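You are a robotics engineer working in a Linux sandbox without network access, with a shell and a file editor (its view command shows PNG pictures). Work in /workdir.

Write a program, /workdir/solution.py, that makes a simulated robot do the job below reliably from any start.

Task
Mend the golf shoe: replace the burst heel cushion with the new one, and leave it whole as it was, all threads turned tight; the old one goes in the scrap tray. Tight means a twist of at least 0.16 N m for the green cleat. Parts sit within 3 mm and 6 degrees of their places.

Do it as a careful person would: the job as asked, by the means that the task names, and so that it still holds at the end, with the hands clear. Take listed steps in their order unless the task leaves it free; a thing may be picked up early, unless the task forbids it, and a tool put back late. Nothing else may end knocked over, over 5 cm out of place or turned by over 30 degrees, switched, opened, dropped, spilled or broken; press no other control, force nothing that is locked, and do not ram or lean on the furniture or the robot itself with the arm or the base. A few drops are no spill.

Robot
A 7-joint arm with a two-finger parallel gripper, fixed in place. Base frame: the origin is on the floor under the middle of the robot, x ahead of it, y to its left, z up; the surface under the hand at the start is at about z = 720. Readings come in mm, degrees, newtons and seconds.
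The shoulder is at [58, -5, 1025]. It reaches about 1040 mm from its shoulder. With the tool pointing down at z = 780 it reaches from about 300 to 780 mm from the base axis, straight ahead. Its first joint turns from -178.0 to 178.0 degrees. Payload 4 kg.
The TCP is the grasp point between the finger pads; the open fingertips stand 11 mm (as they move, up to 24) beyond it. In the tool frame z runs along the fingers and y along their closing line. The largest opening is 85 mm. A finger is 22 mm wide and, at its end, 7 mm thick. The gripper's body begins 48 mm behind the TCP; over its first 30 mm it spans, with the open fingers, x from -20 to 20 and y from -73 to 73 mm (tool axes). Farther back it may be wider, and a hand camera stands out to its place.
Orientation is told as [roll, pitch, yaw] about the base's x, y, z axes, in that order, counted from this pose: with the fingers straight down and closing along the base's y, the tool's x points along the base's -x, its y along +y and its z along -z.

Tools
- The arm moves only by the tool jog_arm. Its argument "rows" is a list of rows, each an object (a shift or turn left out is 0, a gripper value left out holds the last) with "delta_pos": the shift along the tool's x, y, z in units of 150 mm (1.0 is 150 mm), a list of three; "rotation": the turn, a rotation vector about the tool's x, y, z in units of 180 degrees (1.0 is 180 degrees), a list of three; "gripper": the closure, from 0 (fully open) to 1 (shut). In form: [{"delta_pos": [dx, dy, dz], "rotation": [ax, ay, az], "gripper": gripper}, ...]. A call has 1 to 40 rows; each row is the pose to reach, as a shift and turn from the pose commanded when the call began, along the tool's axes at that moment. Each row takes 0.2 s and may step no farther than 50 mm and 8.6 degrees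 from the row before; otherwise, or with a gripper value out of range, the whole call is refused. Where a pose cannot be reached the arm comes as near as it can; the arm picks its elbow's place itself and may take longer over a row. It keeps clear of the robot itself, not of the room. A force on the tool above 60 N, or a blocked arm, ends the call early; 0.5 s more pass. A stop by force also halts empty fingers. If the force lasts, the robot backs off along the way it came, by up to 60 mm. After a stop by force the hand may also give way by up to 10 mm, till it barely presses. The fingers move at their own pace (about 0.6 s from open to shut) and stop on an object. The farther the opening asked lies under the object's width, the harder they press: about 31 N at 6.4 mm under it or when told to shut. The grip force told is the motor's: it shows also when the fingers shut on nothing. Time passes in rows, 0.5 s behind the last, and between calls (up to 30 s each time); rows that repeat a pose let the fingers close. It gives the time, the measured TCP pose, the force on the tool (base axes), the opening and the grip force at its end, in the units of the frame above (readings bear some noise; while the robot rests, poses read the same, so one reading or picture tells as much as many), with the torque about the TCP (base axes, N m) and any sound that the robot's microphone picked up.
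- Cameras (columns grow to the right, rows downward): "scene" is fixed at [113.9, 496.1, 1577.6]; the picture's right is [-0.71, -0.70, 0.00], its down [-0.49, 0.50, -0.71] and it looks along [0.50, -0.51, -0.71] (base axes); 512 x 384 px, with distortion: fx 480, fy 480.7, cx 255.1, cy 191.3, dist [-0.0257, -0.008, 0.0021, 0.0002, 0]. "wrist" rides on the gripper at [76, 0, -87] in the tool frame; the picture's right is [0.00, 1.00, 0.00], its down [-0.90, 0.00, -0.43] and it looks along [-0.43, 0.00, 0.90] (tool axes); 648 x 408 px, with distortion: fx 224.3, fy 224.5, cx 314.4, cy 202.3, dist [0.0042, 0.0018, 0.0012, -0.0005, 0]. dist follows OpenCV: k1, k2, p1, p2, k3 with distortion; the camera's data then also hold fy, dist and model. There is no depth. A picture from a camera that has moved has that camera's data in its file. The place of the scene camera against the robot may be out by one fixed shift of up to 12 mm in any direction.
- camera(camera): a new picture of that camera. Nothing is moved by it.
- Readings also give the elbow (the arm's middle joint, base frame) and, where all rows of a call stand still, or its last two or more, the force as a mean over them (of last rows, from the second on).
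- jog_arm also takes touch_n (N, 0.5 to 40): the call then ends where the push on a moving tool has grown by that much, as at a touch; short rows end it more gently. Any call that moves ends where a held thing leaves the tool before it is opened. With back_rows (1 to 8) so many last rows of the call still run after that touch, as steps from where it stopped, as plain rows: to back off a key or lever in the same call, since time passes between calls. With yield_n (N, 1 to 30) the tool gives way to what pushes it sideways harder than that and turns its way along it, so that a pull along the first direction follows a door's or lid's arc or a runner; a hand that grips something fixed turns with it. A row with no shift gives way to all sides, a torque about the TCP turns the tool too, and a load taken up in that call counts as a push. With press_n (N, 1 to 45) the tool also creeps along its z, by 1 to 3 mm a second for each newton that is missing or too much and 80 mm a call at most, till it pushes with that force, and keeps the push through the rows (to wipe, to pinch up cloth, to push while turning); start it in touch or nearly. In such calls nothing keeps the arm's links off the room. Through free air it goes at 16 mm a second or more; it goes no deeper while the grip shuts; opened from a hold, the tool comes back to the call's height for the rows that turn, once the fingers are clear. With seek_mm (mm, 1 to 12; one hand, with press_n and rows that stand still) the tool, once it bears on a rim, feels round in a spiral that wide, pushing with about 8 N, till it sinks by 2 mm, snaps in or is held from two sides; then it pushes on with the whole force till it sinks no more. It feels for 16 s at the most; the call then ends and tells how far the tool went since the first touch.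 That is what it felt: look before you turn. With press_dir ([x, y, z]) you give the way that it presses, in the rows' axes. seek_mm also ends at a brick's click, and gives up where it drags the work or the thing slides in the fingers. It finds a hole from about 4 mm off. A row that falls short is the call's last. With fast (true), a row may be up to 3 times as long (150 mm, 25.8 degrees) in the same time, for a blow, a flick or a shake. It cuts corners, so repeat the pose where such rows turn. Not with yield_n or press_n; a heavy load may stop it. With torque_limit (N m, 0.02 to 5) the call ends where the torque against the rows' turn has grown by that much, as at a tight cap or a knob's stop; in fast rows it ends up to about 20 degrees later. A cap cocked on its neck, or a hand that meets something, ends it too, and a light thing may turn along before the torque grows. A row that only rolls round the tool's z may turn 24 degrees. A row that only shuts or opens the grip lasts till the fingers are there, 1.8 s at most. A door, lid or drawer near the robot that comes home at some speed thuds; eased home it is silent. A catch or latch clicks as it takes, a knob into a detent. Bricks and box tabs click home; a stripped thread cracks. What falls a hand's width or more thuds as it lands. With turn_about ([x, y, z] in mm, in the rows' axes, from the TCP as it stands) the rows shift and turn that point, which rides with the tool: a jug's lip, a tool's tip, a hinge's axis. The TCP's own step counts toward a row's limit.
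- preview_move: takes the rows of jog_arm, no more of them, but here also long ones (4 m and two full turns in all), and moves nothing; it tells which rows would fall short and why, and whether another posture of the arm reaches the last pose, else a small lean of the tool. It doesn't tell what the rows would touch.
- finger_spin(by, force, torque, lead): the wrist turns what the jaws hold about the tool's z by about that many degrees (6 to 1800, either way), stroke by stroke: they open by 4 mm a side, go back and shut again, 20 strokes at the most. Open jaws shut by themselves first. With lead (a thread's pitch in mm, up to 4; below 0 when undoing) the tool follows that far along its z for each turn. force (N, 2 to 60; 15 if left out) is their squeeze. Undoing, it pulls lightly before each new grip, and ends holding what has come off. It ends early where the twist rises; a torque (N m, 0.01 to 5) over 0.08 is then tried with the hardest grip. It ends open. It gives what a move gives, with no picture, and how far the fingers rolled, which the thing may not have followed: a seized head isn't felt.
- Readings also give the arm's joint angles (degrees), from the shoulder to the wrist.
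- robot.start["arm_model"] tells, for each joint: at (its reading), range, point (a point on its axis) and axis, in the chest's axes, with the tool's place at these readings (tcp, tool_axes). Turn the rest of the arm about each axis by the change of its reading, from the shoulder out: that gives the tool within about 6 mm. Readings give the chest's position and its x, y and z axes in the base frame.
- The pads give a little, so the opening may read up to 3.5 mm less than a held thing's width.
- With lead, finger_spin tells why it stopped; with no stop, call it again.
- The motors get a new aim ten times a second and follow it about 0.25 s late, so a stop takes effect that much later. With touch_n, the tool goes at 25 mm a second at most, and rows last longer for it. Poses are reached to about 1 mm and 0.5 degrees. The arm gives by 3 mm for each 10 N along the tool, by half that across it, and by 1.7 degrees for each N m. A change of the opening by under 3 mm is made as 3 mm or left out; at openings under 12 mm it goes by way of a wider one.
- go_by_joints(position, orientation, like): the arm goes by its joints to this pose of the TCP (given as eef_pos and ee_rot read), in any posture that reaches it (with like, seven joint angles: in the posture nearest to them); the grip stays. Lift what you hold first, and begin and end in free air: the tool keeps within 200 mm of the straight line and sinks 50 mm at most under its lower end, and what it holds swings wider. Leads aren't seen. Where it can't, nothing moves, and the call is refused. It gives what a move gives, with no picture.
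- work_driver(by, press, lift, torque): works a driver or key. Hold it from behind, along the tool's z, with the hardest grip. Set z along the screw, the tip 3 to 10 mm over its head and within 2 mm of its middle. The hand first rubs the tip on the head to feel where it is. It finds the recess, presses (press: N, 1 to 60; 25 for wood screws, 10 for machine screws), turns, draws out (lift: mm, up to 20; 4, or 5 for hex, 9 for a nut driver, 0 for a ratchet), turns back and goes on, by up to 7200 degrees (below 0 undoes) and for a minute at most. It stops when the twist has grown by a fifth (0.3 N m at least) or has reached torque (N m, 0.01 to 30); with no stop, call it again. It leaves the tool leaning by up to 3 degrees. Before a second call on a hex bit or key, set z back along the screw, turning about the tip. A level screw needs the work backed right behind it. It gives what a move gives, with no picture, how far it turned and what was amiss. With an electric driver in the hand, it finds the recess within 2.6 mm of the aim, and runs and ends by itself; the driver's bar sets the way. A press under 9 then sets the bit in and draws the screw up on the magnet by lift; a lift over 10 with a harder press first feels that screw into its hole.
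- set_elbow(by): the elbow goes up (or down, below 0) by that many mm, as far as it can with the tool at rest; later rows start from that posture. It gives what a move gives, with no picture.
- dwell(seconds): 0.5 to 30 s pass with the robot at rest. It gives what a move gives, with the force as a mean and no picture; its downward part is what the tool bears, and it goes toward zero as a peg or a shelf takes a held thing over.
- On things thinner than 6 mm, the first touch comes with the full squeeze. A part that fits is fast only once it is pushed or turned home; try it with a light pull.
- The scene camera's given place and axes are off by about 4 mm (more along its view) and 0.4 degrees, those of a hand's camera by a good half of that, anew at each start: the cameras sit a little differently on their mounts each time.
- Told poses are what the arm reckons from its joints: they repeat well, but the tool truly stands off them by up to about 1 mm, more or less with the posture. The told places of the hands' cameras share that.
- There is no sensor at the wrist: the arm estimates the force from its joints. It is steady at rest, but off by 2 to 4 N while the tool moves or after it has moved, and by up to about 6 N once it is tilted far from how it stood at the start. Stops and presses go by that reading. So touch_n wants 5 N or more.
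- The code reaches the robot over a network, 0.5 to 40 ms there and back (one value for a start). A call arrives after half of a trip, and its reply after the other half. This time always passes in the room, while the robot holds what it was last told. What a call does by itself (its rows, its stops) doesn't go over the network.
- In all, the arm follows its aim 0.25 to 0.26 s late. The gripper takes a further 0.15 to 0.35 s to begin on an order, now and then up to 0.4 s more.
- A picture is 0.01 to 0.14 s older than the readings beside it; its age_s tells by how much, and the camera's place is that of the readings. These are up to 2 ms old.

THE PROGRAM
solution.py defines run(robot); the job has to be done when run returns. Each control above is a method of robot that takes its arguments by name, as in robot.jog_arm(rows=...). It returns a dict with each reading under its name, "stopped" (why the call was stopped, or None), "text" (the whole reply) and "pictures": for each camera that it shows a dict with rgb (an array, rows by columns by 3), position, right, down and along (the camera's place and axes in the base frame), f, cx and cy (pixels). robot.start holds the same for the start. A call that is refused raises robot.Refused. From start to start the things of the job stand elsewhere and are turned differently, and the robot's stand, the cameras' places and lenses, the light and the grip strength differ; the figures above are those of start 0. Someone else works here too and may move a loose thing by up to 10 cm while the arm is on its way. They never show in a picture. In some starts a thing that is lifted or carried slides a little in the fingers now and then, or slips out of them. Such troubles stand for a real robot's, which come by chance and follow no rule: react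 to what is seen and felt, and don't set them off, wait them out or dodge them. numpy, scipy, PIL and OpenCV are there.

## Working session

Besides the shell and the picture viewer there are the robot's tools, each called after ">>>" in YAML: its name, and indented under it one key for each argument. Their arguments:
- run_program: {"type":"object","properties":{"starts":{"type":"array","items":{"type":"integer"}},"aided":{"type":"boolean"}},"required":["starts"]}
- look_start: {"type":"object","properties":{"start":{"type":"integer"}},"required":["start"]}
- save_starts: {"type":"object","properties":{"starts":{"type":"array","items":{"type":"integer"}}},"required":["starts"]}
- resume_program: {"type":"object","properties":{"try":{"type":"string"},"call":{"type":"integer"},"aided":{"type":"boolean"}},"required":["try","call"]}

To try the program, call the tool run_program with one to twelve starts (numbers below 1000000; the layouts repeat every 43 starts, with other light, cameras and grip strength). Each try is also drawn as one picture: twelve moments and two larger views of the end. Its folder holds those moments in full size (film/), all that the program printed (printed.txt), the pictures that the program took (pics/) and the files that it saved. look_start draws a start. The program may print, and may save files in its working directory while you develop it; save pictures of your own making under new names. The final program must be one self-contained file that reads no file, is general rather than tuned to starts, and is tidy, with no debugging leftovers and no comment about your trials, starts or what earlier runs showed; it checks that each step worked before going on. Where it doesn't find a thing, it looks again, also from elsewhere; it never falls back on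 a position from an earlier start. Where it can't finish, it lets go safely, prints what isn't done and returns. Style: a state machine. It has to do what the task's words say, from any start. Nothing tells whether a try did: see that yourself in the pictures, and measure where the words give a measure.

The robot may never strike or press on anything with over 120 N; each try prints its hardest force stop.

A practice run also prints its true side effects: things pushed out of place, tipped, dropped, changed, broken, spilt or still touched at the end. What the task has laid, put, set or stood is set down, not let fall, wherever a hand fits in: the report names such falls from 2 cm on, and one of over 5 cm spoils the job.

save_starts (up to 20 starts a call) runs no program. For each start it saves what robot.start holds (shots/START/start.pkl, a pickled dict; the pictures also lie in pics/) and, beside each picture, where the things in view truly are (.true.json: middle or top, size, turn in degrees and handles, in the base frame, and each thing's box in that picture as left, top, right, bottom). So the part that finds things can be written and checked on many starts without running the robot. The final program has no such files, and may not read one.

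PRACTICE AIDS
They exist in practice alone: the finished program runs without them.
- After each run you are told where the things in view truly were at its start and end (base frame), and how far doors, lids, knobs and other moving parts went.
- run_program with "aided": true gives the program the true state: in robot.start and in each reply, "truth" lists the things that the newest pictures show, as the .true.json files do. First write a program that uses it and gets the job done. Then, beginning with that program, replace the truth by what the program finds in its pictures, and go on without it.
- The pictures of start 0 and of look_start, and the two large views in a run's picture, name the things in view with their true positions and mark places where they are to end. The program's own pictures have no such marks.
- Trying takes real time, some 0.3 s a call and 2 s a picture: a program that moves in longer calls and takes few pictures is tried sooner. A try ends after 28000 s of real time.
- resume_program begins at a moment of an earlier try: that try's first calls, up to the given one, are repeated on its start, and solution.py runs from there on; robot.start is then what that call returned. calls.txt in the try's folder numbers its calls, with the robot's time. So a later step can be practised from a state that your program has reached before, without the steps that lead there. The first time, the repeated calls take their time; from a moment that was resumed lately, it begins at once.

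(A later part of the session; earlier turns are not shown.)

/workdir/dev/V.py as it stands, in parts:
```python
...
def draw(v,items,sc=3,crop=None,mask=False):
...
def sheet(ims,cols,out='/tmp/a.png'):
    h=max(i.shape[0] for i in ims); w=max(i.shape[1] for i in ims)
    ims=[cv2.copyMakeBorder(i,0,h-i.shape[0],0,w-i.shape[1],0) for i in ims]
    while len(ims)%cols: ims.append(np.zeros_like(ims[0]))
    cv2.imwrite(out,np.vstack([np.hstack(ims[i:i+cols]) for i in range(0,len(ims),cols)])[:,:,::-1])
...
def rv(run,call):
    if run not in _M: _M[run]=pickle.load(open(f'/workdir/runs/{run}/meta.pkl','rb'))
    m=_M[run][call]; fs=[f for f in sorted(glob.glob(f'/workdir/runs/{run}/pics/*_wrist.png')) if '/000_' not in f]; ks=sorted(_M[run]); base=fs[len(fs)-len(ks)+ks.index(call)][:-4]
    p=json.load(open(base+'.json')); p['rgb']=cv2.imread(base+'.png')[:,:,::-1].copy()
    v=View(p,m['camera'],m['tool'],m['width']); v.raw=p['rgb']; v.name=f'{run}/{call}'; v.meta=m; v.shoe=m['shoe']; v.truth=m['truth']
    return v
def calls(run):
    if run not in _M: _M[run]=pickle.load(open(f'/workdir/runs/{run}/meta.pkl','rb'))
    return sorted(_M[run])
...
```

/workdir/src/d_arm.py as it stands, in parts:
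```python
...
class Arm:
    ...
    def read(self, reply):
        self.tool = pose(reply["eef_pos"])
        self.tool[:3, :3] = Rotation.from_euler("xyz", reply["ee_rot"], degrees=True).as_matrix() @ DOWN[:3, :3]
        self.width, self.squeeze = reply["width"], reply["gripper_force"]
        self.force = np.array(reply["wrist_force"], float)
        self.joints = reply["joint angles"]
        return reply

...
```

```bash
cd /workdir; cat src/e_bench.py src/f_worker.py
```

```text
# ---------------------------------------------------------------- the bench

WORKTOP = 720.0             # about where the table is; the true heights are measured
TRAVEL = 105.0              # the TCP's height over the heel seat on its way about
CRAMPED = 160.0             # the awkwardness from which a pose of the hand is ruled out
HOVER = 45.0                # the hand's height over its grip while it measures a thing


@dataclass(eq=False)
class Thing:
    name: str
    kind: Kind
    home: np.ndarray = None     # its place in the shoe's frame
    parking: float = 0.0        # where along the shoe it is best set aside
    pose: np.ndarray = None     # where it was last seen or set down


def squared(kind, in_hand):
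    """Of a thing's poses in the hand that look alike, the one whose front faces the camera."""
    if kind is CLEAT:
        return in_hand @ pose(yaw=-heading(DOWN @ in_hand @ pose(yaw=180)))
    return in_hand if in_hand[0, 0] > -0.5 or kind.period > 180 else in_hand @ pose(yaw=180)


def clamped(kind, in_hand):
    """The pose that a thing takes in the hand when the fingers shut on its sides."""
    middle = [0, 0, kind.height / 2]
    frame = twist([0, 0, 0, math.degrees(math.atan(in_hand[1, 2] / in_hand[2, 2])), 0, 0]) @ in_hand
    frame[:3, 3] += apply(in_hand, middle) - apply(frame, middle)
    frame[1, 3] = 0
    return squared(kind, frame)


def cheapest(options):
    """The choice with the least cost among pairs of cost and choice, or None."""
    return min(options, key=lambda option: option[0], default=(0, None))[1]


def alike(first, second):
    """Whether two poses of the hand are much the same."""
    return bool(np.all(np.abs(untwist(inverse(first) @ second)) < [10, 10, 20, 15, 15, 25]))


def is_square(in_hand):
    """Whether a thing is held upright, with its front toward the camera."""
    return in_hand[0, 0] > 0.9 and slant(in_hand) < 7


class Bench:
    """Where the shoe and the things around it are, and the poses that the hand can take among them."""

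    def __init__(self, arm):
        self.arm = arm
        pocket = pose((0, 0, POCKET_FLOOR))
        self.cleats = [Thing("the rear heel cleat", CLEAT, pose(CLEAT_SEATS[0]), -130),
                       Thing("the front heel cleat", CLEAT, pose(CLEAT_SEATS[1]), -80)]
        self.heel = Thing("the heel's three layers", HEEL, pose(), 20)
        self.layers = [Thing("the heel wedge", WEDGE, pose()),
                       Thing("the shank plate", PLATE, pose((0, 0, 14), 180)),
                       Thing("the heel tread", TREAD, pose((0, 0, 17)))]
        self.old = Thing("the burst cushion", OLD_CUSHION, pocket, 160)
        self.new = Thing("the new cushion", NEW_CUSHION, pocket, 160)
        self.tray = Thing("the scrap tray", TRAY)
        self.things = [*self.cleats, self.heel, *self.layers, self.old, self.new, self.tray]
        self.shoe = None            # the shoe's pose
        self.landmarks = None       # the edges of the shoe that stay in sight all along
        self.board_view = None      # the latest picture from above the shoe
        self.misses = []            # the grips that have come to nothing

    def over(self, position):
        """The upright hand at a place in the shoe's frame, with the camera on the toe's side."""
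        return hand_pose(apply(self.shoe, position), heading(self.shoe) + 180)

    def board(self, x, y, yaw=0.0):
        return self.shoe @ pose((x, y, BOARD_LEVEL), yaw)

    def on_shoe(self, frame):
        return frame[2, 3] > self.shoe[2, 3] - 40

    def on_board(self, frame):
        return abs(frame[2, 3] - self.board(0, 0)[2, 3]) < 0.1

    def vantage(self, point, height, yaw):
        """The hand's pose from which the camera has a good view of a point."""
        back = 76 - (height + 87) * 0.25
        tool = hand_pose(np.asarray(point) + [0, 0, height], yaw) @ pose((-back, 0, 0))
        inward = pose(yaw=self.arm.middle_yaw(tool[:3, 3]))[:3, 0]
        return pose(inward * max(25 - self.arm.slack(tool), 0) * 1.2) @ tool

    def watch_shoe(self, view):
        """Bring the shoe's pose up to date from a picture taken above it."""
        fit = refine(self.landmarks, [view], self.shoe, [1, 1, 0, 0, 0, 0.03], reaches=(3, 2, 1.5, 1.5))
        if fit.support < 0.6:
            starts = search(self.landmarks, view, self.shoe, 130, np.arange(-40, 41, 1.5), 1.5)
            fits = [refine(self.landmarks, [view], start, [4, 4, 0, 0, 0, 3]) for start in starts]
            fit = max(fits, key=lambda fit: fit.support * fit.seen, default=fit)
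        if fit.support < 0.6 or fit.seen < 0.3:
            return False
        for thing in self.things:
            if thing.pose is not None and self.on_shoe(thing.pose):
                thing.pose = fit.pose @ inverse(self.shoe) @ thing.pose
        self.shoe, self.board_view = fit.pose, view
        return True

    def doubles(self, thing):
        """The poses of the other things that look like this one."""
        if thing.kind is not CLEAT:
            return []
        return ([self.shoe @ pose(seat) for seat in CLEAT_SEATS[2:]]
                + [cleat.pose for cleat in self.cleats if cleat is not thing])

    def clearance(self, spheres, ignore):
        """The least distance of these spheres (base frame) from the shoe, its stand and the things around."""
        capsules = [(self.board(0, 0), *span, 37 - BOARD_LEVEL) for span in ((-12, 95, 39), (95, 142, 46))]
        capsules += [(self.board(0, y), -5, 135, 36, 14) for y in (-30, 30)]
        capsules += [(thing.pose, *thing.kind.span, thing.kind.height) for thing in self.things
                     if thing.pose is not None and not self.on_shoe(thing.pose) and thing not in ignore]
        least = math.inf
        for frame, start, end, radius, height in capsules:
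            x, y, z = apply(inverse(frame), spheres[:, :3]).T
            side = np.hypot(x - np.clip(x, start, end), y) - radius
            gaps = np.where(z > height, np.hypot(np.maximum(side, 0), z - height), side)
            least = min(least, (gaps - spheres[:, 3]).min())
        return least

    def awkwardness(self, tool, opening, ignore):
        """How much a pose near the board, and the way down to it, suffer from tight room or the arm's limits."""
        way = [self.arm.within_reach(raised(tool, height)) for height in (0, 60, 120)]
        spheres = np.vstack([hand_spheres(frame, opening) for frame in way])
        beyond_board = (apply(inverse(self.shoe), spheres[:, :3])[:, 1] + spheres[:, 3]).max() - 150
        return (12 * max(12 - self.clearance(spheres, ignore), 0) + 2 * max(beyond_board, 0)
                + 10 * max(18 - self.arm.slack(tool), 0) + 3 * max(abs(self.arm.roll(tool)) - 135, 0))

    def grip_pose(self, kind, frame, turn=180.0, lean=0.0):
        """The hand's pose round a thing that lies at `frame`, with the fingertips clear of the ground."""
        x, y, ground = apply(frame, [kind.grip_x, 0, 0])
        corner = 1.5 + 6 * math.cos(math.radians(lean)) + 11 * math.sin(math.radians(abs(lean)))
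        pivot = hand_pose([x, y, ground + max(kind.tips + 6, corner)], heading(frame) + turn, lean)
        return pivot @ pose((0, 0, 6 - fingertip(kind.width)))

    def plan_grip(self, thing):
        """The hand's pose that takes the thing where it lies, or None if there is no room."""
        kind, on_shoe = thing.kind, self.on_shoe(thing.pose)
        options = []
        for turn, lean in itertools.product(kind.turns, [0] if on_shoe else range(-50, 51, 10)):
            tool = self.grip_pose(kind, thing.pose, turn, lean)
            cost = 0 if on_shoe else self.awkwardness(tool, kind.opening, [thing])
            if cost < CRAMPED:
                cost += abs(lean) + 0.05 * abs(wrap(hand_yaw(tool) - heading(self.shoe) - 180))
                cost += 40 * (not is_square(clamped(kind, inverse(tool) @ thing.pose)))
                cost += 25 * sum(alike(tool, miss) for miss in self.misses)
                options.append((cost - 8 * alike(raised(tool, HOVER), self.arm.aim), tool))
        return cheapest(options)

    def plan_drag(self, thing):
        """The pose in which the shut fingers touch a thing's top, and the shift that takes it clear of the shoe."""
        top = apply(thing.pose, [0, 0, thing.kind.height])
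        options = []
        for turn, lean in itertools.product(range(0, 360, 30), range(-50, 51, 10)):
            tool = hand_pose(top + [0, 0, 8 * math.sin(math.radians(abs(lean)))], heading(self.shoe) + turn, lean)
            tool = tool @ pose((0, 0, -fingertip(0)))
            cost = self.awkwardness(tool, 0, self.things)
            if cost < CRAMPED:
                options.append((cost + abs(lean), tool))
        if not options:
            raise Trouble(f"there is no room to reach {thing.name}")
        side = apply(inverse(self.shoe), top)[1]
        return cheapest(options), self.shoe[:3, 1] * math.copysign(np.clip(140 - abs(side), 20, 60), side)

    def bareness(self, frames, kind):
        """For each pose, the share of the board round a thing lying there that is seen to be free."""
        start, end, radius = kind.span
        margin = radius + 12
        x, y = np.meshgrid(np.arange(start - margin, end + margin + 1, 4), np.arange(-margin, margin + 1, 4))
        patch = np.c_[x.ravel(), y.ravel(), np.zeros(x.size)]
        points = np.array([apply(frame, patch) for frame in frames])
        seen = self.board_view.sees(points)
        colours = np.log(self.board_view.sample(self.board_view.pixels(points)).clip(0) + 10)
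        colours -= np.median(colours[seen], axis=0)
        shade = colours.mean(axis=-1)
        plain = (np.abs(colours - shade[..., None]).max(axis=-1) < 0.09) & (np.abs(shade) < 0.55)
        return np.where(seen, plain, 0.8).mean(axis=1)

    def plan_parking(self, thing, in_hand):
        """Where on the board a held thing is best set down, so that it can be taken again squarely."""
        kind = thing.kind
        start, end, radius = kind.span
        body = np.array([(x, 0, 0) for x in np.linspace(start, end, 5)])
        spots = list(itertools.product(range(-280, 381, 12), (-130, -145, -70, -10)))
        options = []
        for (x, y), bare in zip(spots, self.bareness([self.board(x, y) for x, y in spots], kind)):
            room = self.clearance(np.c_[apply(self.board(x, y), body), np.full(5, radius)], [thing])
            cost = 0.1 * abs(x - thing.parking) + 0.3 * abs(y + 130) + 600 * (1 - bare) + 10 * max(22 - room, 0)
            options += [(cost + 0.01 * yaw, self.board(x, y, yaw)) for yaw in range(0, 360, max(kind.period, 180))]
        best, least = None, math.inf
        for cost, place in sorted(options, key=lambda option: option[0]):
            if cost < least:
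                cost += max(self.awkwardness(tool, kind.opening, [thing])
                            for tool in (place @ inverse(in_hand), self.grip_pose(kind, place)))
            if cost < least:
                best, least = place, cost
        return best

    def plan_scrapping(self, in_hand):
        """The hand's pose that lays the burst cushion in the middle of the tray."""
        options = []
        for turn, lean in itertools.product(range(0, 360, 15), range(0, 46, 5)):
            middle = apply(self.tray.pose, [0, 0, TRAY_FLOOR + 8 + 18 * math.sin(math.radians(lean))])
            tool = hand_pose(middle, heading(self.tray.pose) + turn, -lean) @ pose(-apply(in_hand, [0, 0, 8]))
            cost = lean + 0.03 * abs(wrap(hand_yaw(tool) - hand_yaw(self.arm.aim)))
            options.append((cost + self.awkwardness(tool, OLD_CUSHION.opening, [self.old, self.tray]), tool))
        return cheapest(options)



# ---------------------------------------------------------------- moving, feeling and looking

class Worker(Bench):
    """The small skills that the states are made of."""

    def __init__(self, arm):
        super().__init__(arm)
        self.held = None            # the thing between the fingers
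        self.in_hand = None         # its pose in the tool's frame
        self.sure_grip = False      # it was taken from lying flat on the board, so that pose can be trusted

    def holds(self, kind):
        return self.arm.squeeze > 10 and abs(self.arm.width - kind.width) < 5

    def check_hold(self):
        if self.held and not self.holds(self.held.kind):
            raise Lost

    def go(self, goal, pace=45.0, opening=None):
        """Move through free air; slowly, and ready to stop at a touch, where that is close beside the shoe."""
        tight = (self.landmarks is not None and not self.on_shoe(goal)
                 and self.clearance(hand_spheres(goal, self.arm.width), self.things) < 10)
        stopped = self.arm.move(goal, 5, opening, touch_n=20) if tight else self.arm.move(goal, pace, opening)
        self.check_hold()
        if stopped:
            raise Blocked(stopped)

    def rise(self):
        gap = self.shoe[2, 3] + TRAVEL - self.arm.aim[2, 3]
        if gap > 12:
            self.go(raised(self.arm.aim, gap), 35)

    def travel(self, goal, opening=None):
        """Go up, across and down to a pose."""
        self.rise()
        gap = max(self.shoe[2, 3] + TRAVEL - goal[2, 3], 0)
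        self.go(raised(goal, gap), opening=opening)
        if gap:
            self.go(goal, 25)

    def feel_way(self, goal, pace=3.0, force=6.0):
        """Move slowly toward a pose until something resists.  Gives the tool's height over that pose."""
        self.arm.move(goal, pace, touch_n=force)
        self.check_hold()
        return self.arm.tool[2, 3] - goal[2, 3]

    def feel_top(self, thing, margin=5.0):
        """Touch a thing in its place with the shut fingers.  Gives how much too high it stands."""
        touch = self.over(apply(thing.home, [0, 0, thing.kind.height + fingertip(0)]))
        self.go(raised(touch, STUD_TIP), opening=0)
        errors = []
        for _ in range(2):
            self.go(raised(touch, margin + 2), 20)
            errors.append(self.feel_way(raised(touch, -margin), pace=2) - margin)
        self.go(raised(touch, STUD_TIP))
        return min(errors)

    def release(self):
        """Let the held thing go and draw the hand clear of it."""
        thing, self.held = self.held, None
        thing.pose = self.arm.tool @ self.in_hand
        self.arm.grip(thing.kind.opening)
        self.go(raised(self.arm.aim, 45), 20)

    def set_down(self, leeway):
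        """Set the held thing down on the board, unless it meets something more than `leeway` too soon."""
        thing = self.held
        place = self.plan_parking(thing, self.in_hand)
        tool = place @ inverse(self.in_hand)
        self.travel(raised(tool, 35))
        self.feel_way(raised(tool, 8), pace=5)
        if self.feel_way(raised(tool, -14)) - 14 > leeway:
            return False
        self.release()
        thing.pose = place
        return True

    def visit_shoe(self):
        """Go above the shoe and see how it stands; beside it with the plate, which would hide it."""
        side = -90 if self.held and self.held.kind is PLATE else 0
        near, far = (50, side, TRAVEL), (90, side, TRAVEL + 70)
        for position in (near, near, far, near):
            goal = self.over(position)
            self.travel(goal, None if self.held else 85)
            view = self.arm.look()
            if self.watch_shoe(view) and position is near and apart(goal, self.over(near)) < 10:
                return view
        raise Trouble("the shoe is not to be seen where it stood")

    def sees_heel_seated(self, view):
        fit = spot(HEEL, [view], self.shoe, 3)
        return fit is not None and np.abs(untwist(inverse(self.shoe) @ fit.pose)).max() < 3

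    def best_match(self, thing, view, around, radius, heights):
        """The best match for a thing near a pose, tried on several levels, or None."""
        spread = LEVEL if thing is self.tray else ASLANT
        fits = [spot(thing.kind, [view], raised(around, height), radius, spread, self.doubles(thing))
                for height in heights]
        return max(filter(None, fits), key=lambda fit: fit.support, default=None)

    def survey_shoe(self, thing):
        """Look for a thing anywhere on top of the shoe."""
        view = self.visit_shoe()
        return self.best_match(thing, view, self.shoe @ pose((60, 0, 0)), 110, range(-5, 56, 15))

    def survey_board(self, thing):
        """Look for a thing where it last was, then all over the board."""
        places = [(260, -20), (60, -90), (-200, -30), (60, 0), (400, -40), (60, -230), (60, 110)]
        points = [self.board(x, y)[:3, 3] for x, y in places]
        if thing.pose is not None:
            points.insert(0, np.r_[thing.pose[:2, 3], points[0][2]])
        for turn, point in itertools.product((180, 270), points):
            self.travel(self.vantage(point, TRAVEL - BOARD_LEVEL + 10, heading(self.shoe) + turn))
            fit = self.best_match(thing, self.arm.look(), pose(point), 260, (0, 15) if thing in self.layers else (0,))
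            if fit and apply(inverse(self.shoe), fit.pose[:3, 3])[1] < 170:
                return fit
        raise Trouble(f"{thing.name} is not to be found")

    def examine(self, thing):
        """Measure a thing's pose from two places just above it.  Gives whether it is there."""
        kind, hover = thing.kind, self.arm.aim
        sides = [hover @ pose((x, y, -25)) for x in (35, -15) for y in (35, -35)]
        self.go(min(sides, key=lambda side: self.awkwardness(side, kind.opening, [thing])))
        views = [self.arm.look()]
        self.go(hover)
        views.append(self.arm.look())
        upright = spot(kind, views, level(thing.pose), 25, UPRIGHT, self.doubles(thing))
        aslant = spot(kind, views, thing.pose, 25, ASLANT, self.doubles(thing))
        if aslant and (upright is None or upright.support < min(aslant.support - 0.1, 0.7)):
            thing.pose = aslant.pose
        elif upright:
            home, board = self.shoe @ thing.home, self.board(0, 0)
            if apart(upright.pose, home) < 4 and upright.pose[2, 3] < home[2, 3] + kind.doubt:
                upright.pose[2, 3] = home[2, 3]
            elif abs(upright.pose[2, 3] - board[2, 3]) < kind.doubt:
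                upright.pose[2, 3] = board[2, 3]
            thing.pose = refine(kind.outline, views[1:], upright.pose, LEVEL).pose
        return bool(upright or aslant)

    def is_at(self, kind, frame):
        """Whether a new picture shows such a thing at this pose."""
        fit = spot(kind, [self.arm.look()], frame, 4, ASLANT)
        return fit is not None and apart(fit.pose, frame) < 4

    def see_hold(self):
        """Measure how the held thing lies between the fingers.  Gives whether it is held squarely."""
        kind, view = self.held.kind, self.arm.look()
        outline = kind.held or kind.outline
        if kind is CLEAT:
            starts = search(outline, view, self.arm.tool @ self.in_hand, 6, np.arange(0, 45, 4), 0.6, 1)
        else:
            starts = [self.arm.tool @ pose((shift, 0, 0)) @ self.in_hand for shift in (0, -4, 4)]
        fits = [refine(outline, [view], start, kind.play, reaches=(6, 4, 3, 2, 2, 1.5)) for start in starts]
        fit = max(fits, key=lambda fit: fit.support, default=None)
        if fit is None or fit.support < 0.45:
            return False
        self.in_hand = squared(kind, inverse(self.arm.tool) @ fit.pose)
        return is_square(self.in_hand)

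    def reach_cleat(self, cleat, lift):
        """Put the open fingers round a cleat on its stud.  Gives the hand's pose, or None."""
        seat = raised(self.shoe @ cleat.home, lift)
        grip = self.grip_pose(CLEAT, seat)
        self.go(raised(grip, 22), opening=CLEAT.opening)
        return grip if self.feel_way(grip, pace=5) < 2 and self.is_at(CLEAT, seat) else None
```

```bash
cd /workdir; cat src/g_job.py; cat dev/build.py dev/hooks.py dev/mkdrop.py
```

```text
# ---------------------------------------------------------------- the job

THREAD_PITCH = 1.25
TIGHT = 0.28                # N m, safely over the 0.16 that is asked
TRIES = 10                  # passes through any one state for one task

Task = namedtuple("Task", "action thing")


class Job(Worker):
    """Works through a list of tasks.  Each state does one step, checks it and names the next state."""

    def __init__(self, robot):
        super().__init__(Arm(robot))
        self.robot = robot
        self.tasks = [*(Task("unscrew", cleat) for cleat in self.cleats),
                      Task("set aside", self.heel), Task("scrap", self.old),
                      Task("fit", self.new), Task("fit", self.heel),
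                      *(Task(action, cleat) for action in ("fit", "tighten") for cleat in self.cleats[::-1]),
                      Task("look in the tray for", self.old), Task("look over", self.heel)]
        self.passes = Counter()

    @property
    def thing(self):
        return self.tasks[0].thing

    @property
    def fitting(self):
        return self.tasks[0].action in ("fit", "tighten")

    def count(self, state):
        """How often this state has been entered for the present task."""
        return self.passes[state, self.tasks[0]]

    def run(self):
        state = self.find_shoe
        try:
            while state:
                self.passes[state, self.tasks[0]] += 1
                if self.count(state) > TRIES:
                    raise Trouble(f"no headway in the state '{state.__name__}'")
                try:
                    state = state()
                except Lost:
                    state = self.recover
                except Blocked:
                    state = self.back_off
        except (Trouble, self.robot.Refused) as trouble:
            self.give_up(trouble)

    def give_up(self, trouble):
        """Set down what is held, lift the hand clear and say what is left to do."""
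        print(f"Stopped: {trouble}.")
        with contextlib.suppress(Blocked, Lost, self.robot.Refused):
            if self.held:
                self.set_down(leeway=math.inf)
        with contextlib.suppress(Blocked, Lost, self.robot.Refused):
            if self.shoe is not None:
                self.rise()
        for action, thing in self.tasks:
            print(f"Not done: {action} {thing.name}.")

    # ------------------------------------------------------------ the shoe

    def find_shoe(self):
        """Look down at the shoe, where the first pictures suggest it and then all round."""
        height = WORKTOP + 10 - BOARD_LEVEL
        hints = [find_cleat_pattern(View(picture, camera_pose(picture)), height)
                 for picture in self.robot.start["pictures"].values()]
        points = [hint[:3, 3] for hint in hints if hint is not None]
        points += [apply(pose(yaw=yaw), [radius, 0, 0]) for radius in (660, 480) for yaw in (0, -25, 25, -50, 50)]
        for point in points:
            for _ in range(3):
                self.arm.swing(self.vantage([*point[:2], height], 200, self.arm.middle_yaw(point)))
                self.shoe = find_cleat_pattern(self.arm.look(), height)
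                if self.shoe is None:
                    break
                last, point = point, apply(self.shoe, [60, 0, 0])
                if np.linalg.norm((point - last)[:2]) < 40:
                    return self.measure_shoe
        raise Trouble("the shoe is not to be found")

    def measure_shoe(self):
        """Calibrate the camera on the cleats from several sides, and feel the shoe's height."""
        arm, views, sightings = self.arm, [], []
        for x, y, height, turn in ((60, 0, 125, 0), (20, 0, 150, 280), (120, -40, 115, 250), (75, 0, 115, 180)):
            self.go(self.vantage(apply(self.shoe, [x, y, 0]), height, heading(self.shoe) + turn))
            views.append(arm.look())
            sightings.append(sight_cleats(views[-1], self.shoe, 14))
            if sum(map(len, sightings)) < 3 * len(views):
                return self.find_shoe
            _, self.shoe, _ = bundle(views, sightings, self.shoe, np.array([0.01] * 6 + [50] * 4))
        spread = np.array([3, 3, 3, 0.2, 0.2, 0.2, 50, 50, 50, 50])
        _, self.shoe, miss = bundle(views, sightings, self.shoe, spread)
        if miss > 0.5 or len(set().union(*sightings)) < 5:
            return self.find_shoe

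        error = self.feel_top(self.heel, 10)
        if abs(error) > 9:
            return self.find_shoe
        self.shoe[2, 3] += error
        spread[8] = 0.01
        offset, self.shoe, _ = bundle(views, sightings, self.shoe, spread)
        arm.mount = arm.mount @ offset

        self.landmarks = WAIST.where(WAIST.points[:, 0] > 52)
        for number in (2, 3, 4):
            phase = next(heading(found[number]) for found in sightings[::-1] if number in found) - heading(self.shoe)
            self.landmarks += CLEAT.outline.moved(pose(CLEAT_SEATS[number], phase))
        for thing in (*self.cleats, self.heel, self.old):
            thing.pose = self.shoe @ thing.home
        return self.begin_task

    def inspect(self):
        view = self.visit_shoe()
        if len(sight_cleats(view, self.shoe, 3)) < 5 or not self.sees_heel_seated(view):
            return self.inspect
        return self.end_task

    # ------------------------------------------------------------ tasks

    def begin_task(self):
        action, thing = self.tasks[0]
        if action == "set aside" or action == "fit" and thing.pose is None:
            return self.locate
        if action in ("unscrew", "scrap", "tighten"):
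            self.visit_shoe()
        return {"unscrew": self.unscrew, "scrap": self.approach, "fit": self.approach, "tighten": self.screw_on,
                "look in the tray for": self.check_scrap, "look over": self.inspect}[action]

    def end_task(self):
        self.tasks.pop(0)
        if self.tasks:
            return self.begin_task
        print("The shoe is mended, and the burst cushion lies in the scrap tray.")
        return None

    def recover(self):
        """Go on after the held thing has slipped from the fingers."""
        self.release()
        return self.locate

    def back_off(self):
        """Go on after the arm has been stopped."""
        if self.landmarks is None:
            self.go(raised(self.arm.aim, 60))
            return self.find_shoe
        self.visit_shoe()
        return self.deliver if self.held else self.begin_task

    def split(self):
        """Go on layer by layer, since the heel's layers may no longer lie true on one another."""
        tasks = [Task("set aside", layer) for layer in self.layers[::-1]]
        for task in self.tasks:
            if task.thing is not self.heel or task.action == "look over":
                tasks.append(task)
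            elif task.action == "fit":
                tasks += [Task("fit", layer) for layer in self.layers]
        for layer in self.layers:
            layer.pose = self.heel.pose @ layer.home
        self.tasks, self.heel.pose = tasks, None
        return self.begin_task

    # ------------------------------------------------------------ taking a thing

    def locate(self):
        thing = self.thing
        if thing is not self.heel:
            thing.pose = (self.survey_shoe(thing) or self.survey_board(thing)).pose
        elif self.sees_heel_seated(self.visit_shoe()):
            thing.pose = self.shoe @ thing.home
        else:
            return self.split
        return self.approach

    def approach(self):
        """Hover over the thing, ready to grip it, and measure how it lies."""
        thing, kind = self.thing, self.thing.kind
        grip = self.plan_grip(thing)
        if grip is None:
            return self.drag
        self.travel(raised(grip, HOVER), kind.opening)
        if not self.examine(thing):
            self.misses.append(grip)
            return self.locate
        if kind is CLEAT and apart(thing.pose, self.shoe @ thing.home) < 3:
            return self.unscrew
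        if self.tasks[0].action == "set aside" and self.on_board(thing.pose):
            return self.end_task
        better = self.plan_grip(thing)
        return self.grasp if better is not None and alike(grip, better) else self.approach

    def drag(self):
        """Put a fingertip on a thing that lies too near the shoe to be gripped, and draw it out."""
        touch, shift = self.plan_drag(self.thing)
        self.travel(raised(touch, 25), 0)
        if self.feel_way(raised(touch, -10)) < 22:
            self.arm.slide(shift)
        self.go(raised(self.arm.aim, 25), 15)
        return self.locate

    def grasp(self):
        arm, thing, kind = self.arm, self.thing, self.thing.kind
        grip = self.plan_grip(thing)
        self.misses.append(grip)
        self.go(raised(grip, kind.height + 9), 20)
        if self.feel_way(grip, pace=5) > 3.5 or not self.is_at(kind, thing.pose):
            return self.locate
        arm.grip(0)
        if not self.holds(kind):
            arm.grip(kind.opening)
            return self.locate
        self.misses.clear()
        self.held, self.in_hand = thing, clamped(kind, inverse(arm.tool) @ thing.pose)
        crosswise = kind.period == 180 and arm.width > kind.width + 1.1
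        if crosswise and self.in_hand[0, 0] > 0.5:
            self.in_hand = squared(kind, self.in_hand @ pose(yaw=90))
        self.sure_grip = self.on_board(thing.pose) and is_square(self.in_hand)
        return self.lift

    def lift(self):
        """Raise the gripped thing clear of the studs; let it be if it sticks."""
        start = self.arm.aim
        if self.feel_way(raised(start, 42), pace=5, force=15) > -5:
            return self.deliver
        self.feel_way(start, force=15)
        self.release()
        return self.locate

    def unscrew(self):
        cleat = self.thing
        if self.reach_cleat(cleat, 0) is None:
            return self.locate
        for _ in range(4):
            if "come off" in str(self.arm.spin(by=-1800, lead=-THREAD_PITCH, torque=0.6)["stopped"]):
                self.held, self.in_hand = cleat, DOWN @ pose((0, 0, -CLEAT.tips - fingertip(CLEAT.width)), 180)
                self.sure_grip = False
                return self.lift
        return self.locate

    # ------------------------------------------------------------ putting it where it goes

    def deliver(self):
        if self.thing is self.old:
            return self.scrap
        return self.insert if self.fitting and self.sure_grip else self.park

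    def park(self):
        """Set the held thing down on the board: for later, or to get a better grip on it."""
        self.rise()
        self.see_hold()
        if not self.set_down(leeway=6 * self.count(self.park)):
            self.visit_shoe()
            return self.park
        if not self.fitting:
            return self.end_task
        return self.split if self.thing is self.heel and self.count(self.park) > 1 else self.approach

    def scrap(self):
        if self.tray.pose is None:
            self.tray.pose = self.board(-230, 20)
        self.tray.pose = self.survey_board(self.tray).pose
        tool = self.plan_scrapping(self.in_hand)
        self.travel(raised(tool, 40))
        self.feel_way(raised(tool, 6), pace=5)
        fit = refine(TRAY.outline, [self.arm.look()], self.tray.pose, [3, 3, 0, 0, 0, 3], reaches=(10, 6, 4, 3, 2))
        if fit.support < 0.4 or apart(fit.pose, self.tray.pose) > 10 or self.feel_way(raised(tool, -8)) > 14:
            return self.scrap
        self.release()
        return self.check_scrap

    def check_scrap(self):
        self.tray.pose = self.survey_board(self.tray).pose
        view = self.arm.look()
        pixels, _ = view.blobs(is_brown, least=40)
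        if len(pixels):
            spots = apply(inverse(self.tray.pose), view.on_level(pixels, self.tray.pose[2, 3] + 18))
            if np.all(np.abs(spots[:, :2]) < [42, 32], axis=1).any():
                return self.end_task
        return self.locate

    def insert(self):
        """Put the held thing in its place on the shoe."""
        thing, kind = self.thing, self.thing.kind
        self.visit_shoe()
        for clear in (12, 5):
            if not self.see_hold():
                return self.park
            seated = self.shoe @ thing.home @ inverse(self.in_hand)
            above = raised(seated, STUD_TIP - thing.home[2, 3] + clear)
            self.go(above)
        short = self.feel_way(raised(seated, -2), pace=2.5, force=8) - 2
        if short > kind.rest + 1.5:
            self.arm.seek()
            self.check_hold()
            short = self.feel_way(raised(seated, -2), pace=2.5, force=8) - 2
        if short > kind.rest + 2:
            self.feel_way(raised(above, 8), pace=5, force=15)
            return self.insert if self.count(self.insert) % 2 else self.park
        self.release()
        return self.screw_on if kind is CLEAT else self.check_seat

    def screw_on(self):
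        grip = self.reach_cleat(self.thing, 2)
        if grip is None:
            return self.locate
        for _ in range(3):
            if "torque" in str(self.arm.spin(by=900, lead=THREAD_PITCH, torque=TIGHT)["stopped"]):
                self.go(raised(self.arm.aim, 25), 15)
                return self.check_seat
            self.go(grip)
        return self.locate

    def check_seat(self):
        thing = self.thing
        if not -2 < self.feel_top(thing) < 1:
            return self.locate
        thing.pose = self.shoe @ thing.home
        return self.end_task


def run(robot):
    Job(robot).run()
"""build.py [final] | [stop=EXPR] [resume=RUN:CALL[:STATE]] [extra=FILE]"""
import sys,glob,pickle,base64,zlib
src=''.join(open(f).read() for f in sorted(glob.glob('/workdir/src/[a-z]_*.py')))
a=dict(x.split('=',1) if '=' in x else (x,'') for x in sys.argv[1:])
if 'final' not in a:
    res=''; call=0
    if 'resume' in a:
        run,call,*st=a['resume'].split(':'); call=int(call); ck=pickle.load(open(f'/workdir/runs/{run}/ck.pkl','rb'))
        d=[v for k,v in ck.items() if k[0]==call][-1] if not st or (call,st[0]) not in ck else ck[call,st[0]]
        if st: d['state']=st[0]
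        d['arm_model']=pickle.load(open('/workdir/shots/0/start.pkl','rb'))['arm_model']; res=base64.b64encode(zlib.compress(pickle.dumps(d))).decode(); print('resume at',d['state'],d['ntasks'])
    src+=f"\n_CALL={call}\n_RESUME={res!r}\n_STOP={a.get('stop','')!r}\n_EXTRA={(open(a['extra']).read() if 'extra' in a else '')!r}\n"+open('/workdir/dev/hooks.py').read()
open('/workdir/solution.py','w').write(src); compile(src,'s','exec'); print(len(src.split('\n')),'lines')


# ======== development hooks ========
import pickle as _pk, base64 as _b64, time as _tm, zlib as _zl
np.set_printoptions(precision=2,suppress=True,linewidth=220)
_T0=_tm.time()
class _Spy:
    def __init__(s,r): s.r=r; s.start=r.start; s.Refused=r.Refused; s.n=_CALL; s.truth=r.start.get('truth'); s.log=open('log.txt','w'); s.clock=0
    def say(s,*a):
        print(*a,file=s.log); s.log.flush()
    def __getattr__(s,name):
        def call(**kw):
            s.n+=1
            try: rep=getattr(s.r,name)(**kw)
            except s.r.Refused as e:
                s.say(s.n,name,'REFUSED',e,str(kw)[:300]); raise
            if rep.get('truth'): s.truth=rep['truth']
            if 'eef_pos' in rep:
                s.clock=rep['clock']
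                o={k:v for k,v in kw.items() if k not in('rows','like','position','orientation')}
                extra=[l for l in rep['text'].split('\n') if not l.startswith(('clock','eef_pos','ee_rot','wrist_force','ft_torque','width','gripper_force','joint','elbow','chest','mean force','stopped')) and l.strip()]
                st=str(rep['stopped'] or '').replace('the force on the tool changed by as much as was asked; the commanded pose now lies on the row\'s line, as far along as the tool got','TOUCH')
                s.say(s.n,f"{rep['clock']:.0f}s",name[:3],len(kw.get('rows',[])),o or '',np.array(rep['eef_pos']),np.array(rep['ee_rot']),'F',np.array(rep['wrist_force']),'w',rep['width'],rep['gripper_force'],'q37',round(rep['joint angles'][2]),round(rep['joint angles'][6]),st,*extra)
            return rep
        return call
_META={}
def _look(self,_f=Arm.look):
    v=_f(self); _META[self.robot.n]=dict(tool=v.tool,camera=v.camera,width=v.width,truth=self.robot.truth,shoe=getattr(_JOB,'shoe',None),in_hand=_JOB.in_hand); _pk.dump(_META,open('meta.pkl','wb')); self.robot.say(self.robot.n,'picture'); return v
Arm.look=_look
def _rel(job,fr): return untwist(inverse(job.shoe)@fr)
def _wrapfn(name,fmt):
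    f=globals()[name]
    def g(*a,**k):
        r=f(*a,**k); t=fmt(r,*a,**k)
        if t: _JOB.robot.say('     ',name,t)
        return r
    globals()[name]=g
_wrapfn('spot',lambda r,kind,view,around,radius,spread=LEVEL,taken=(): None if radius==14 or radius in(110,3) and r is None or radius==3 and kind is CLEAT else f"r{radius} n{len(view)} {'LUA'[(LEVEL,UPRIGHT,ASLANT).index(spread)]} "+('None' if r is None else f"{_rel(_JOB,r.pose)} sup {r.support:.2f} seen {r.seen:.2f}"))
_wrapfn('bundle',lambda r,v,s,*a: f"{[len(x) for x in s]} {untwist(r[0])} shoe {r[1][:3,3]} {heading(r[1]):.2f} miss {r[2]:.2f}")
def _wrapm(name,fmt):
    f=getattr(Job,name)
    def g(self,*a,**k):
        r=f(self,*a,**k); self.robot.say('     ',name,fmt(self,r)); return r
    setattr(Job,name,g)
_wrapm('watch_shoe',lambda j,r:f"{r} {j.shoe[:3,3]} {heading(j.shoe):.2f}")
_wrapm('see_hold',lambda j,r:f"{r} {untwist(DOWN@j.in_hand@pose(yaw=180))}")
_wrapm('feel_top',lambda j,r:f'{r:.2f}')
_STATES=[n for n in 'find_shoe measure_shoe begin_task end_task unscrew locate recover approach grasp park scrap check_scrap insert check_seat screw_on tighten inspect split drag lift back_off deliver'.split() if hasattr(Job,n)]
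_SEQ=[]
def _dump(job,name):
    return dict(state=name,call=job.robot.n,mount=job.arm.mount,aim=job.arm.aim,shoe=job.shoe,landmarks=job.landmarks and job.landmarks.fields(),in_hand=job.in_hand,ntasks=len(job.tasks),tasks=[(a,job.things.index(t)) for a,t in job.tasks],poses=[t.pose for t in job.things],held=job.held is not None)
_CK={}
def _state(name):
    f=getattr(Job,name)
    def g(self):
        what=self.thing.name if self.tasks else ''
        self.robot.say(f"== {name} {what} (call {self.robot.n}, real {_tm.time()-_T0:.0f})")
        if name not in('grasp','end_task','begin_task','lift','deliver','check_seat','measure_shoe'): _SEQ.append(name[:3] if name in('approach','park','insert','unscrew','locate','screw_on') else name)
        if name=='end_task': _SEQ.append('|')
        _CK[self.robot.n,name]=_dump(self,name); _pk.dump(_CK,open('ck.pkl','wb'))
        if name in('inspect','locate','split','drag') and self.robot.truth:
            for t in self.robot.truth:
                if 'centre' in t and self.shoe is not None and t['name'] not in('leaflet','golf shoe board'): self.robot.say('        T',t['name'],apply(inverse(self.shoe),t['centre']).round(1),t['yaw'],t['tilt'])
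        if _STOP and eval(_STOP,dict(name=name,n=len(self.tasks))): return None
        return f(self)
    g.__name__=name; setattr(Job,name,g)
for _n in _STATES: _state(_n)
def run(robot):
    global _JOB
    spy=_Spy(robot)
    if _RESUME:
        d=_pk.loads(_zl.decompress(_b64.b64decode(_RESUME))); st=dict(robot.dwell(seconds=0.5)); spy.n+=1
        st['pictures']=robot.camera(camera='wrist')['pictures']; spy.n+=1; st['arm_model']=d['arm_model']; spy.start=st
        _JOB=job=Job(spy); job.arm.mount=d['mount']; job.arm.aim=d['aim']; job.shoe=d['shoe']; job.landmarks=Outline(*d['landmarks']); job.in_hand=d['in_hand']
        job.tasks=[Task(a,job.things[i]) for a,i in d['tasks']]; job.held=job.thing if d['held'] else None
        for c,p in zip(job.things,d['poses']): c.pose=p
        job.board_view=job.arm.look(); job.find_shoe=getattr(job,d['state'])
    else: _JOB=job=Job(spy)
    if _EXTRA: exec(_EXTRA,globals())
    try: job.run()
    except Exception:
        import traceback; spy.say(traceback.format_exc()); print(traceback.format_exc()[-600:])
    print(' '.join(_SEQ),f'real {_tm.time()-_T0:.0f}')
"""mkdrop.py 'START:action/thing/where,...' ... -> dev/drop.py (staged drops, practice only)"""
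import sys,glob,json
T={}
for a in sys.argv[1:]:
    s,plan=a.split(':')
    for f in glob.glob(f'/workdir/shots/{int(s)%43}/**/*.true.json',recursive=True):
        j=json.load(open(f)); j=j if isinstance(j,list) else j.get('things',j)
        for t in j:
            if t['name']=='new cushion' and 'centre' in t: T[tuple(t['centre'][:2])]=[p.split('/') for p in plan.split(',') if p]
open('/workdir/dev/drop.py','w').write(f'_T={T!r}\n'+'''
_c=[t['centre'] for t in _JOB.robot.truth if t['name']=='new cushion' and 'centre' in t]
_PLAN=min(_T.items(),key=lambda kv:np.hypot(kv[0][0]-_c[0][0],kv[0][1]-_c[0][1]))[1] if _c else []
def _follow(self,poses,opening=None,_f=Arm.follow,**o):
    j=_JOB
    for p in _PLAN:
        if j.held and p[0] in j.tasks[0].action and p[1] in j.held.name and not o:
            for k,fr in enumerate(poses):
                x,y,z=apply(inverse(j.shoe),fr[:3,3]); w=p[2]; val=float(w[1:]); x0,y0,z0=apply(inverse(j.shoe),(poses[k-1] if k else self.aim)[:3,3])
                a,b={'y':(y0,y),'z':(z0,z),'x':(x0,x)}[w[0]]
                if (a-val)*(b-val)<0:
                    _PLAN.remove(p); mid=fr.copy(); mid[:3,3]+=(( poses[k-1] if k else self.aim)[:3,3]-fr[:3,3])*(b-val)/(b-a)
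                    _f(self,poses[:k]+[mid]); j.robot.say('STAGED DROP',p,apply(inverse(j.shoe),mid[:3,3])); _SEQ.append('DROP')
                    return _f(self,[mid]+poses[k:],min(85,j.held.kind.opening+10))
    return _f(self,poses,opening,**o)
Arm.follow=_follow
''')
print(len(T))
```

```bash
cd /workdir; cat dev/V.py dev/lg.sh; ls runs | tail -30; cp -r src bak/src_019
```

```text
import pickle,sys,glob
for _f in sorted(glob.glob('/workdir/src/[a-z]_*.py')):
    exec(compile(open(_f).read(),_f,'exec'))
np.set_printoptions(precision=2,suppress=True,linewidth=200)
NOM=np.eye(4); NOM[:3,:3]=Rotation.from_matrix([[0,-.9025,-.4307],[1,0,0],[0,-.4307,.9025]]).as_matrix(); NOM[:3,3]=[75.8,0,-87.5]
def lv(f,mount=NOM,width=None):
    p=pickle.load(open(f,'rb')); T=np.eye(4); T[:3,:3]=p['R']; T[:3,3]=p['p']
    v=View(p,T@mount,T,width if width is not None else p.get('width') or 85); v.raw=p['rgb']; v.truth=p.get('truth'); v.name=f
    return v
def draw(v,items,sc=3,crop=None,mask=False):
    im=cv2.resize(v.raw,None,fx=sc,fy=sc,interpolation=cv2.INTER_CUBIC)
    if mask:
        u,w=np.meshgrid(np.arange(0,648,3),np.arange(0,408,3)); px=np.c_[u.ravel(),w.ravel()]
        s=v.sees(v.on_level(px,v.tool[2,3]-100))
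        for q in px[~s]: cv2.circle(im,(int((q[0]+.5)*sc),int((q[1]+.5)*sc)),1,(255,0,255),-1)
    for o,fr in items:
        pts,ac,px,c=find_edges(v,o,fr,1.5)
        for q,e,k in zip(v.pixels(apply(fr,pts)),px,c):
            cv2.circle(im,tuple(int(t) for t in (q+.5)*sc),1,(255,0,0) if k<=5 or np.linalg.norm(q-e)>.8 else (0,255,255),-1)
    if crop: im=im[int(crop[1]*sc):int(crop[3]*sc),int(crop[0]*sc):int(crop[2]*sc)]
    im=np.ascontiguousarray(im); cv2.putText(im,'/'.join(v.name.split('/')[-2:]),(4,14),0,.5,(255,0,0))
    return im
def sheet(ims,cols,out='/tmp/a.png'):
    h=max(i.shape[0] for i in ims); w=max(i.shape[1] for i in ims)
    ims=[cv2.copyMakeBorder(i,0,h-i.shape[0],0,w-i.shape[1],0) for i in ims]
    while len(ims)%cols: ims.append(np.zeros_like(ims[0]))
    cv2.imwrite(out,np.vstack([np.hstack(ims[i:i+cols]) for i in range(0,len(ims),cols)])[:,:,::-1])
import json,os
_M={}
def rv(run,call):
    if run not in _M: _M[run]=pickle.load(open(f'/workdir/runs/{run}/meta.pkl','rb'))
    m=_M[run][call]; fs=[f for f in sorted(glob.glob(f'/workdir/runs/{run}/pics/*_wrist.png')) if '/000_' not in f]; ks=sorted(_M[run]); base=fs[len(fs)-len(ks)+ks.index(call)][:-4]
    p=json.load(open(base+'.json')); p['rgb']=cv2.imread(base+'.png')[:,:,::-1].copy()
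    v=View(p,m['camera'],m['tool'],m['width']); v.raw=p['rgb']; v.name=f'{run}/{call}'; v.meta=m; v.shoe=m['shoe']; v.truth=m['truth']
    return v
def calls(run):
    if run not in _M: _M[run]=pickle.load(open(f'/workdir/runs/{run}/meta.pkl','rb'))
    return sorted(_M[run])
def rel(v,fr): return untwist(inverse(v.shoe)@fr)
#!/bin/bash
# lg.sh run from to : compact log
awk -v a=$2 -v b=$3 '{ if ($1 ~ /^[0-9]+$/) n=$1; if (n>=a && n<=b) print }' /workdir/runs/$1/log.txt | grep -v -E "^ +T (golf shoe|scrap tray|green cleat \[1[15])" | sed -e 's/  */ /g; s/\[ /[/g; s/ \]/]/g; s/q37 -\?[0-9]* //; s/stopped in row/row/' | cut -c1-${4:-330}
017_start31
017_start33
017_start36
017_start4
017_start7
017_start9
018_start1
018_start12
018_start13
018_start16
018_start20
018_start22
018_start26
018_start28
018_start31
018_start33
018_start5
018_start8
019_start1
019_start12
019_start13
019_start16
019_start20
019_start22
019_start26
019_start28
019_start31
019_start33
019_start5
019_start8
```

```bash
cd /workdir; for r in 31 16; do echo "--- $r"; grep -n -E "^==|STAGED|^ +T " runs/019_start$r/log.txt | tail -22 | cut -c1-150; done; python3 - <<'E'
exec(open('/workdir/dev/V.py').read())
for r in ('019_start31','019_start16'): print(calls(r)[-20:])
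E
```

```text
--- 31
913:== check_seat the front heel cleat (call 504, real 1801)
921:== end_task the front heel cleat (call 510, real 1816)
922:== begin_task the rear heel cleat (call 510, real 1816)
923:== approach the rear heel cleat (call 510, real 1816)
932:== grasp the rear heel cleat (call 516, real 1825)
938:== lift the rear heel cleat (call 520, real 1830)
940:== deliver the rear heel cleat (call 521, real 1833)
941:== insert the rear heel cleat (call 521, real 1833)
944:STAGED DROP ['fit', 'rear', 'y-30'] [ 23.82 -30.   104.96]
946:== recover the rear heel cleat (call 524, real 1840)
949:== locate the rear heel cleat (call 526, real 1843)
950:        T new cushion [0.  0.3 3.7] 90.0 0
951:        T orange heel wedge [0.  0.3 7.7] -90.0 0
952:        T grey shank plate [22.   0.4 20.7] -90.0 0
953:        T black heel tread [ 0.   0.3 21.7] -90.0 0
954:        T green cleat [115.1 -21.   21.7] -90.0 0
955:        T green cleat [114.9  17.   21.7] -90.0 0
956:        T green cleat [157.   -1.8  21.7] -90.0 0
957:        T green cleat [  44.8 -134.4 -118.3] -69.0 90
958:        T green cleat [31.  -0.5 31.7] 54.0 0
959:        T golf shoe [ 64.   -0.3 -47.3] -90.0 0
960:        T scrap tray [-235.1   22.9 -118.4] -90.0 0
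--- 16
355:        T green cleat [115.  -21.1  21.5] -90.0 0
356:        T green cleat [114.9  16.9  21.5] -90.0 0
357:        T green cleat [156.9  -2.1  21.5] -90.0 0
358:        T green cleat [ -51.9 -130.4 -124.5] 173.0 0
359:        T green cleat [  10.1 -129.3 -124.5] -90.0 0
360:        T burst heel cushion [-115.1   -0.5 -113.6] -56.0 90
361:        T scrap tray [-235.1   24.3 -118.6] -90.0 0
362:        T golf shoe [ 63.9  -0.2 -47.5] -90.0 0
396:== approach the burst cushion (call 204, real 933)
406:== locate the burst cushion (call 211, real 944)
407:        T new cushion [ 257.   -57.7 -122.5] -122.0 0
408:        T orange heel wedge [  91.2 -129.  -123.5] -90.0 0
409:        T grey shank plate [ 113.2 -129.  -110.5] -90.0 0
410:        T black heel tread [  91.2 -129.  -109.5] -90.0 0
411:        T green cleat [115.  -21.   21.5] -90.0 0
412:        T green cleat [114.9  17.   21.5] -90.0 0
413:        T green cleat [157.   -1.9  21.5] -90.0 0
414:        T green cleat [ -51.8 -130.2 -124.5] 173.0 0
415:        T green cleat [  10.2 -129.1 -124.5] -90.0 0
416:        T burst heel cushion [-115.    -0.3 -113.6] -56.0 90
417:        T scrap tray [-235.1   24.5 -118.6] -90.0 0
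418:        T golf shoe [ 64.   -0.  -47.5] -90.0 0
[514, 516, 519, 529, 531, 533, 535, 537, 539, 541, 543, 545, 547, 549, 551, 553, 555, 557, 559, 561]
[204, 209, 211, 216, 218, 220, 222, 224, 226, 228, 230, 232, 234, 236, 238, 240, 242, 244, 246, 248]
```

```bash
cd /workdir; python3 - <<'E'
exec(open('/workdir/dev/V.py').read())
ims=[draw(rv('019_start31',c),[],sc=1) for c in (529,535,537,549)]+[draw(rv('019_start16',c),[],sc=1) for c in (209,211,218,226)]
sheet(ims,2)
E
```

```text
(no output)
```

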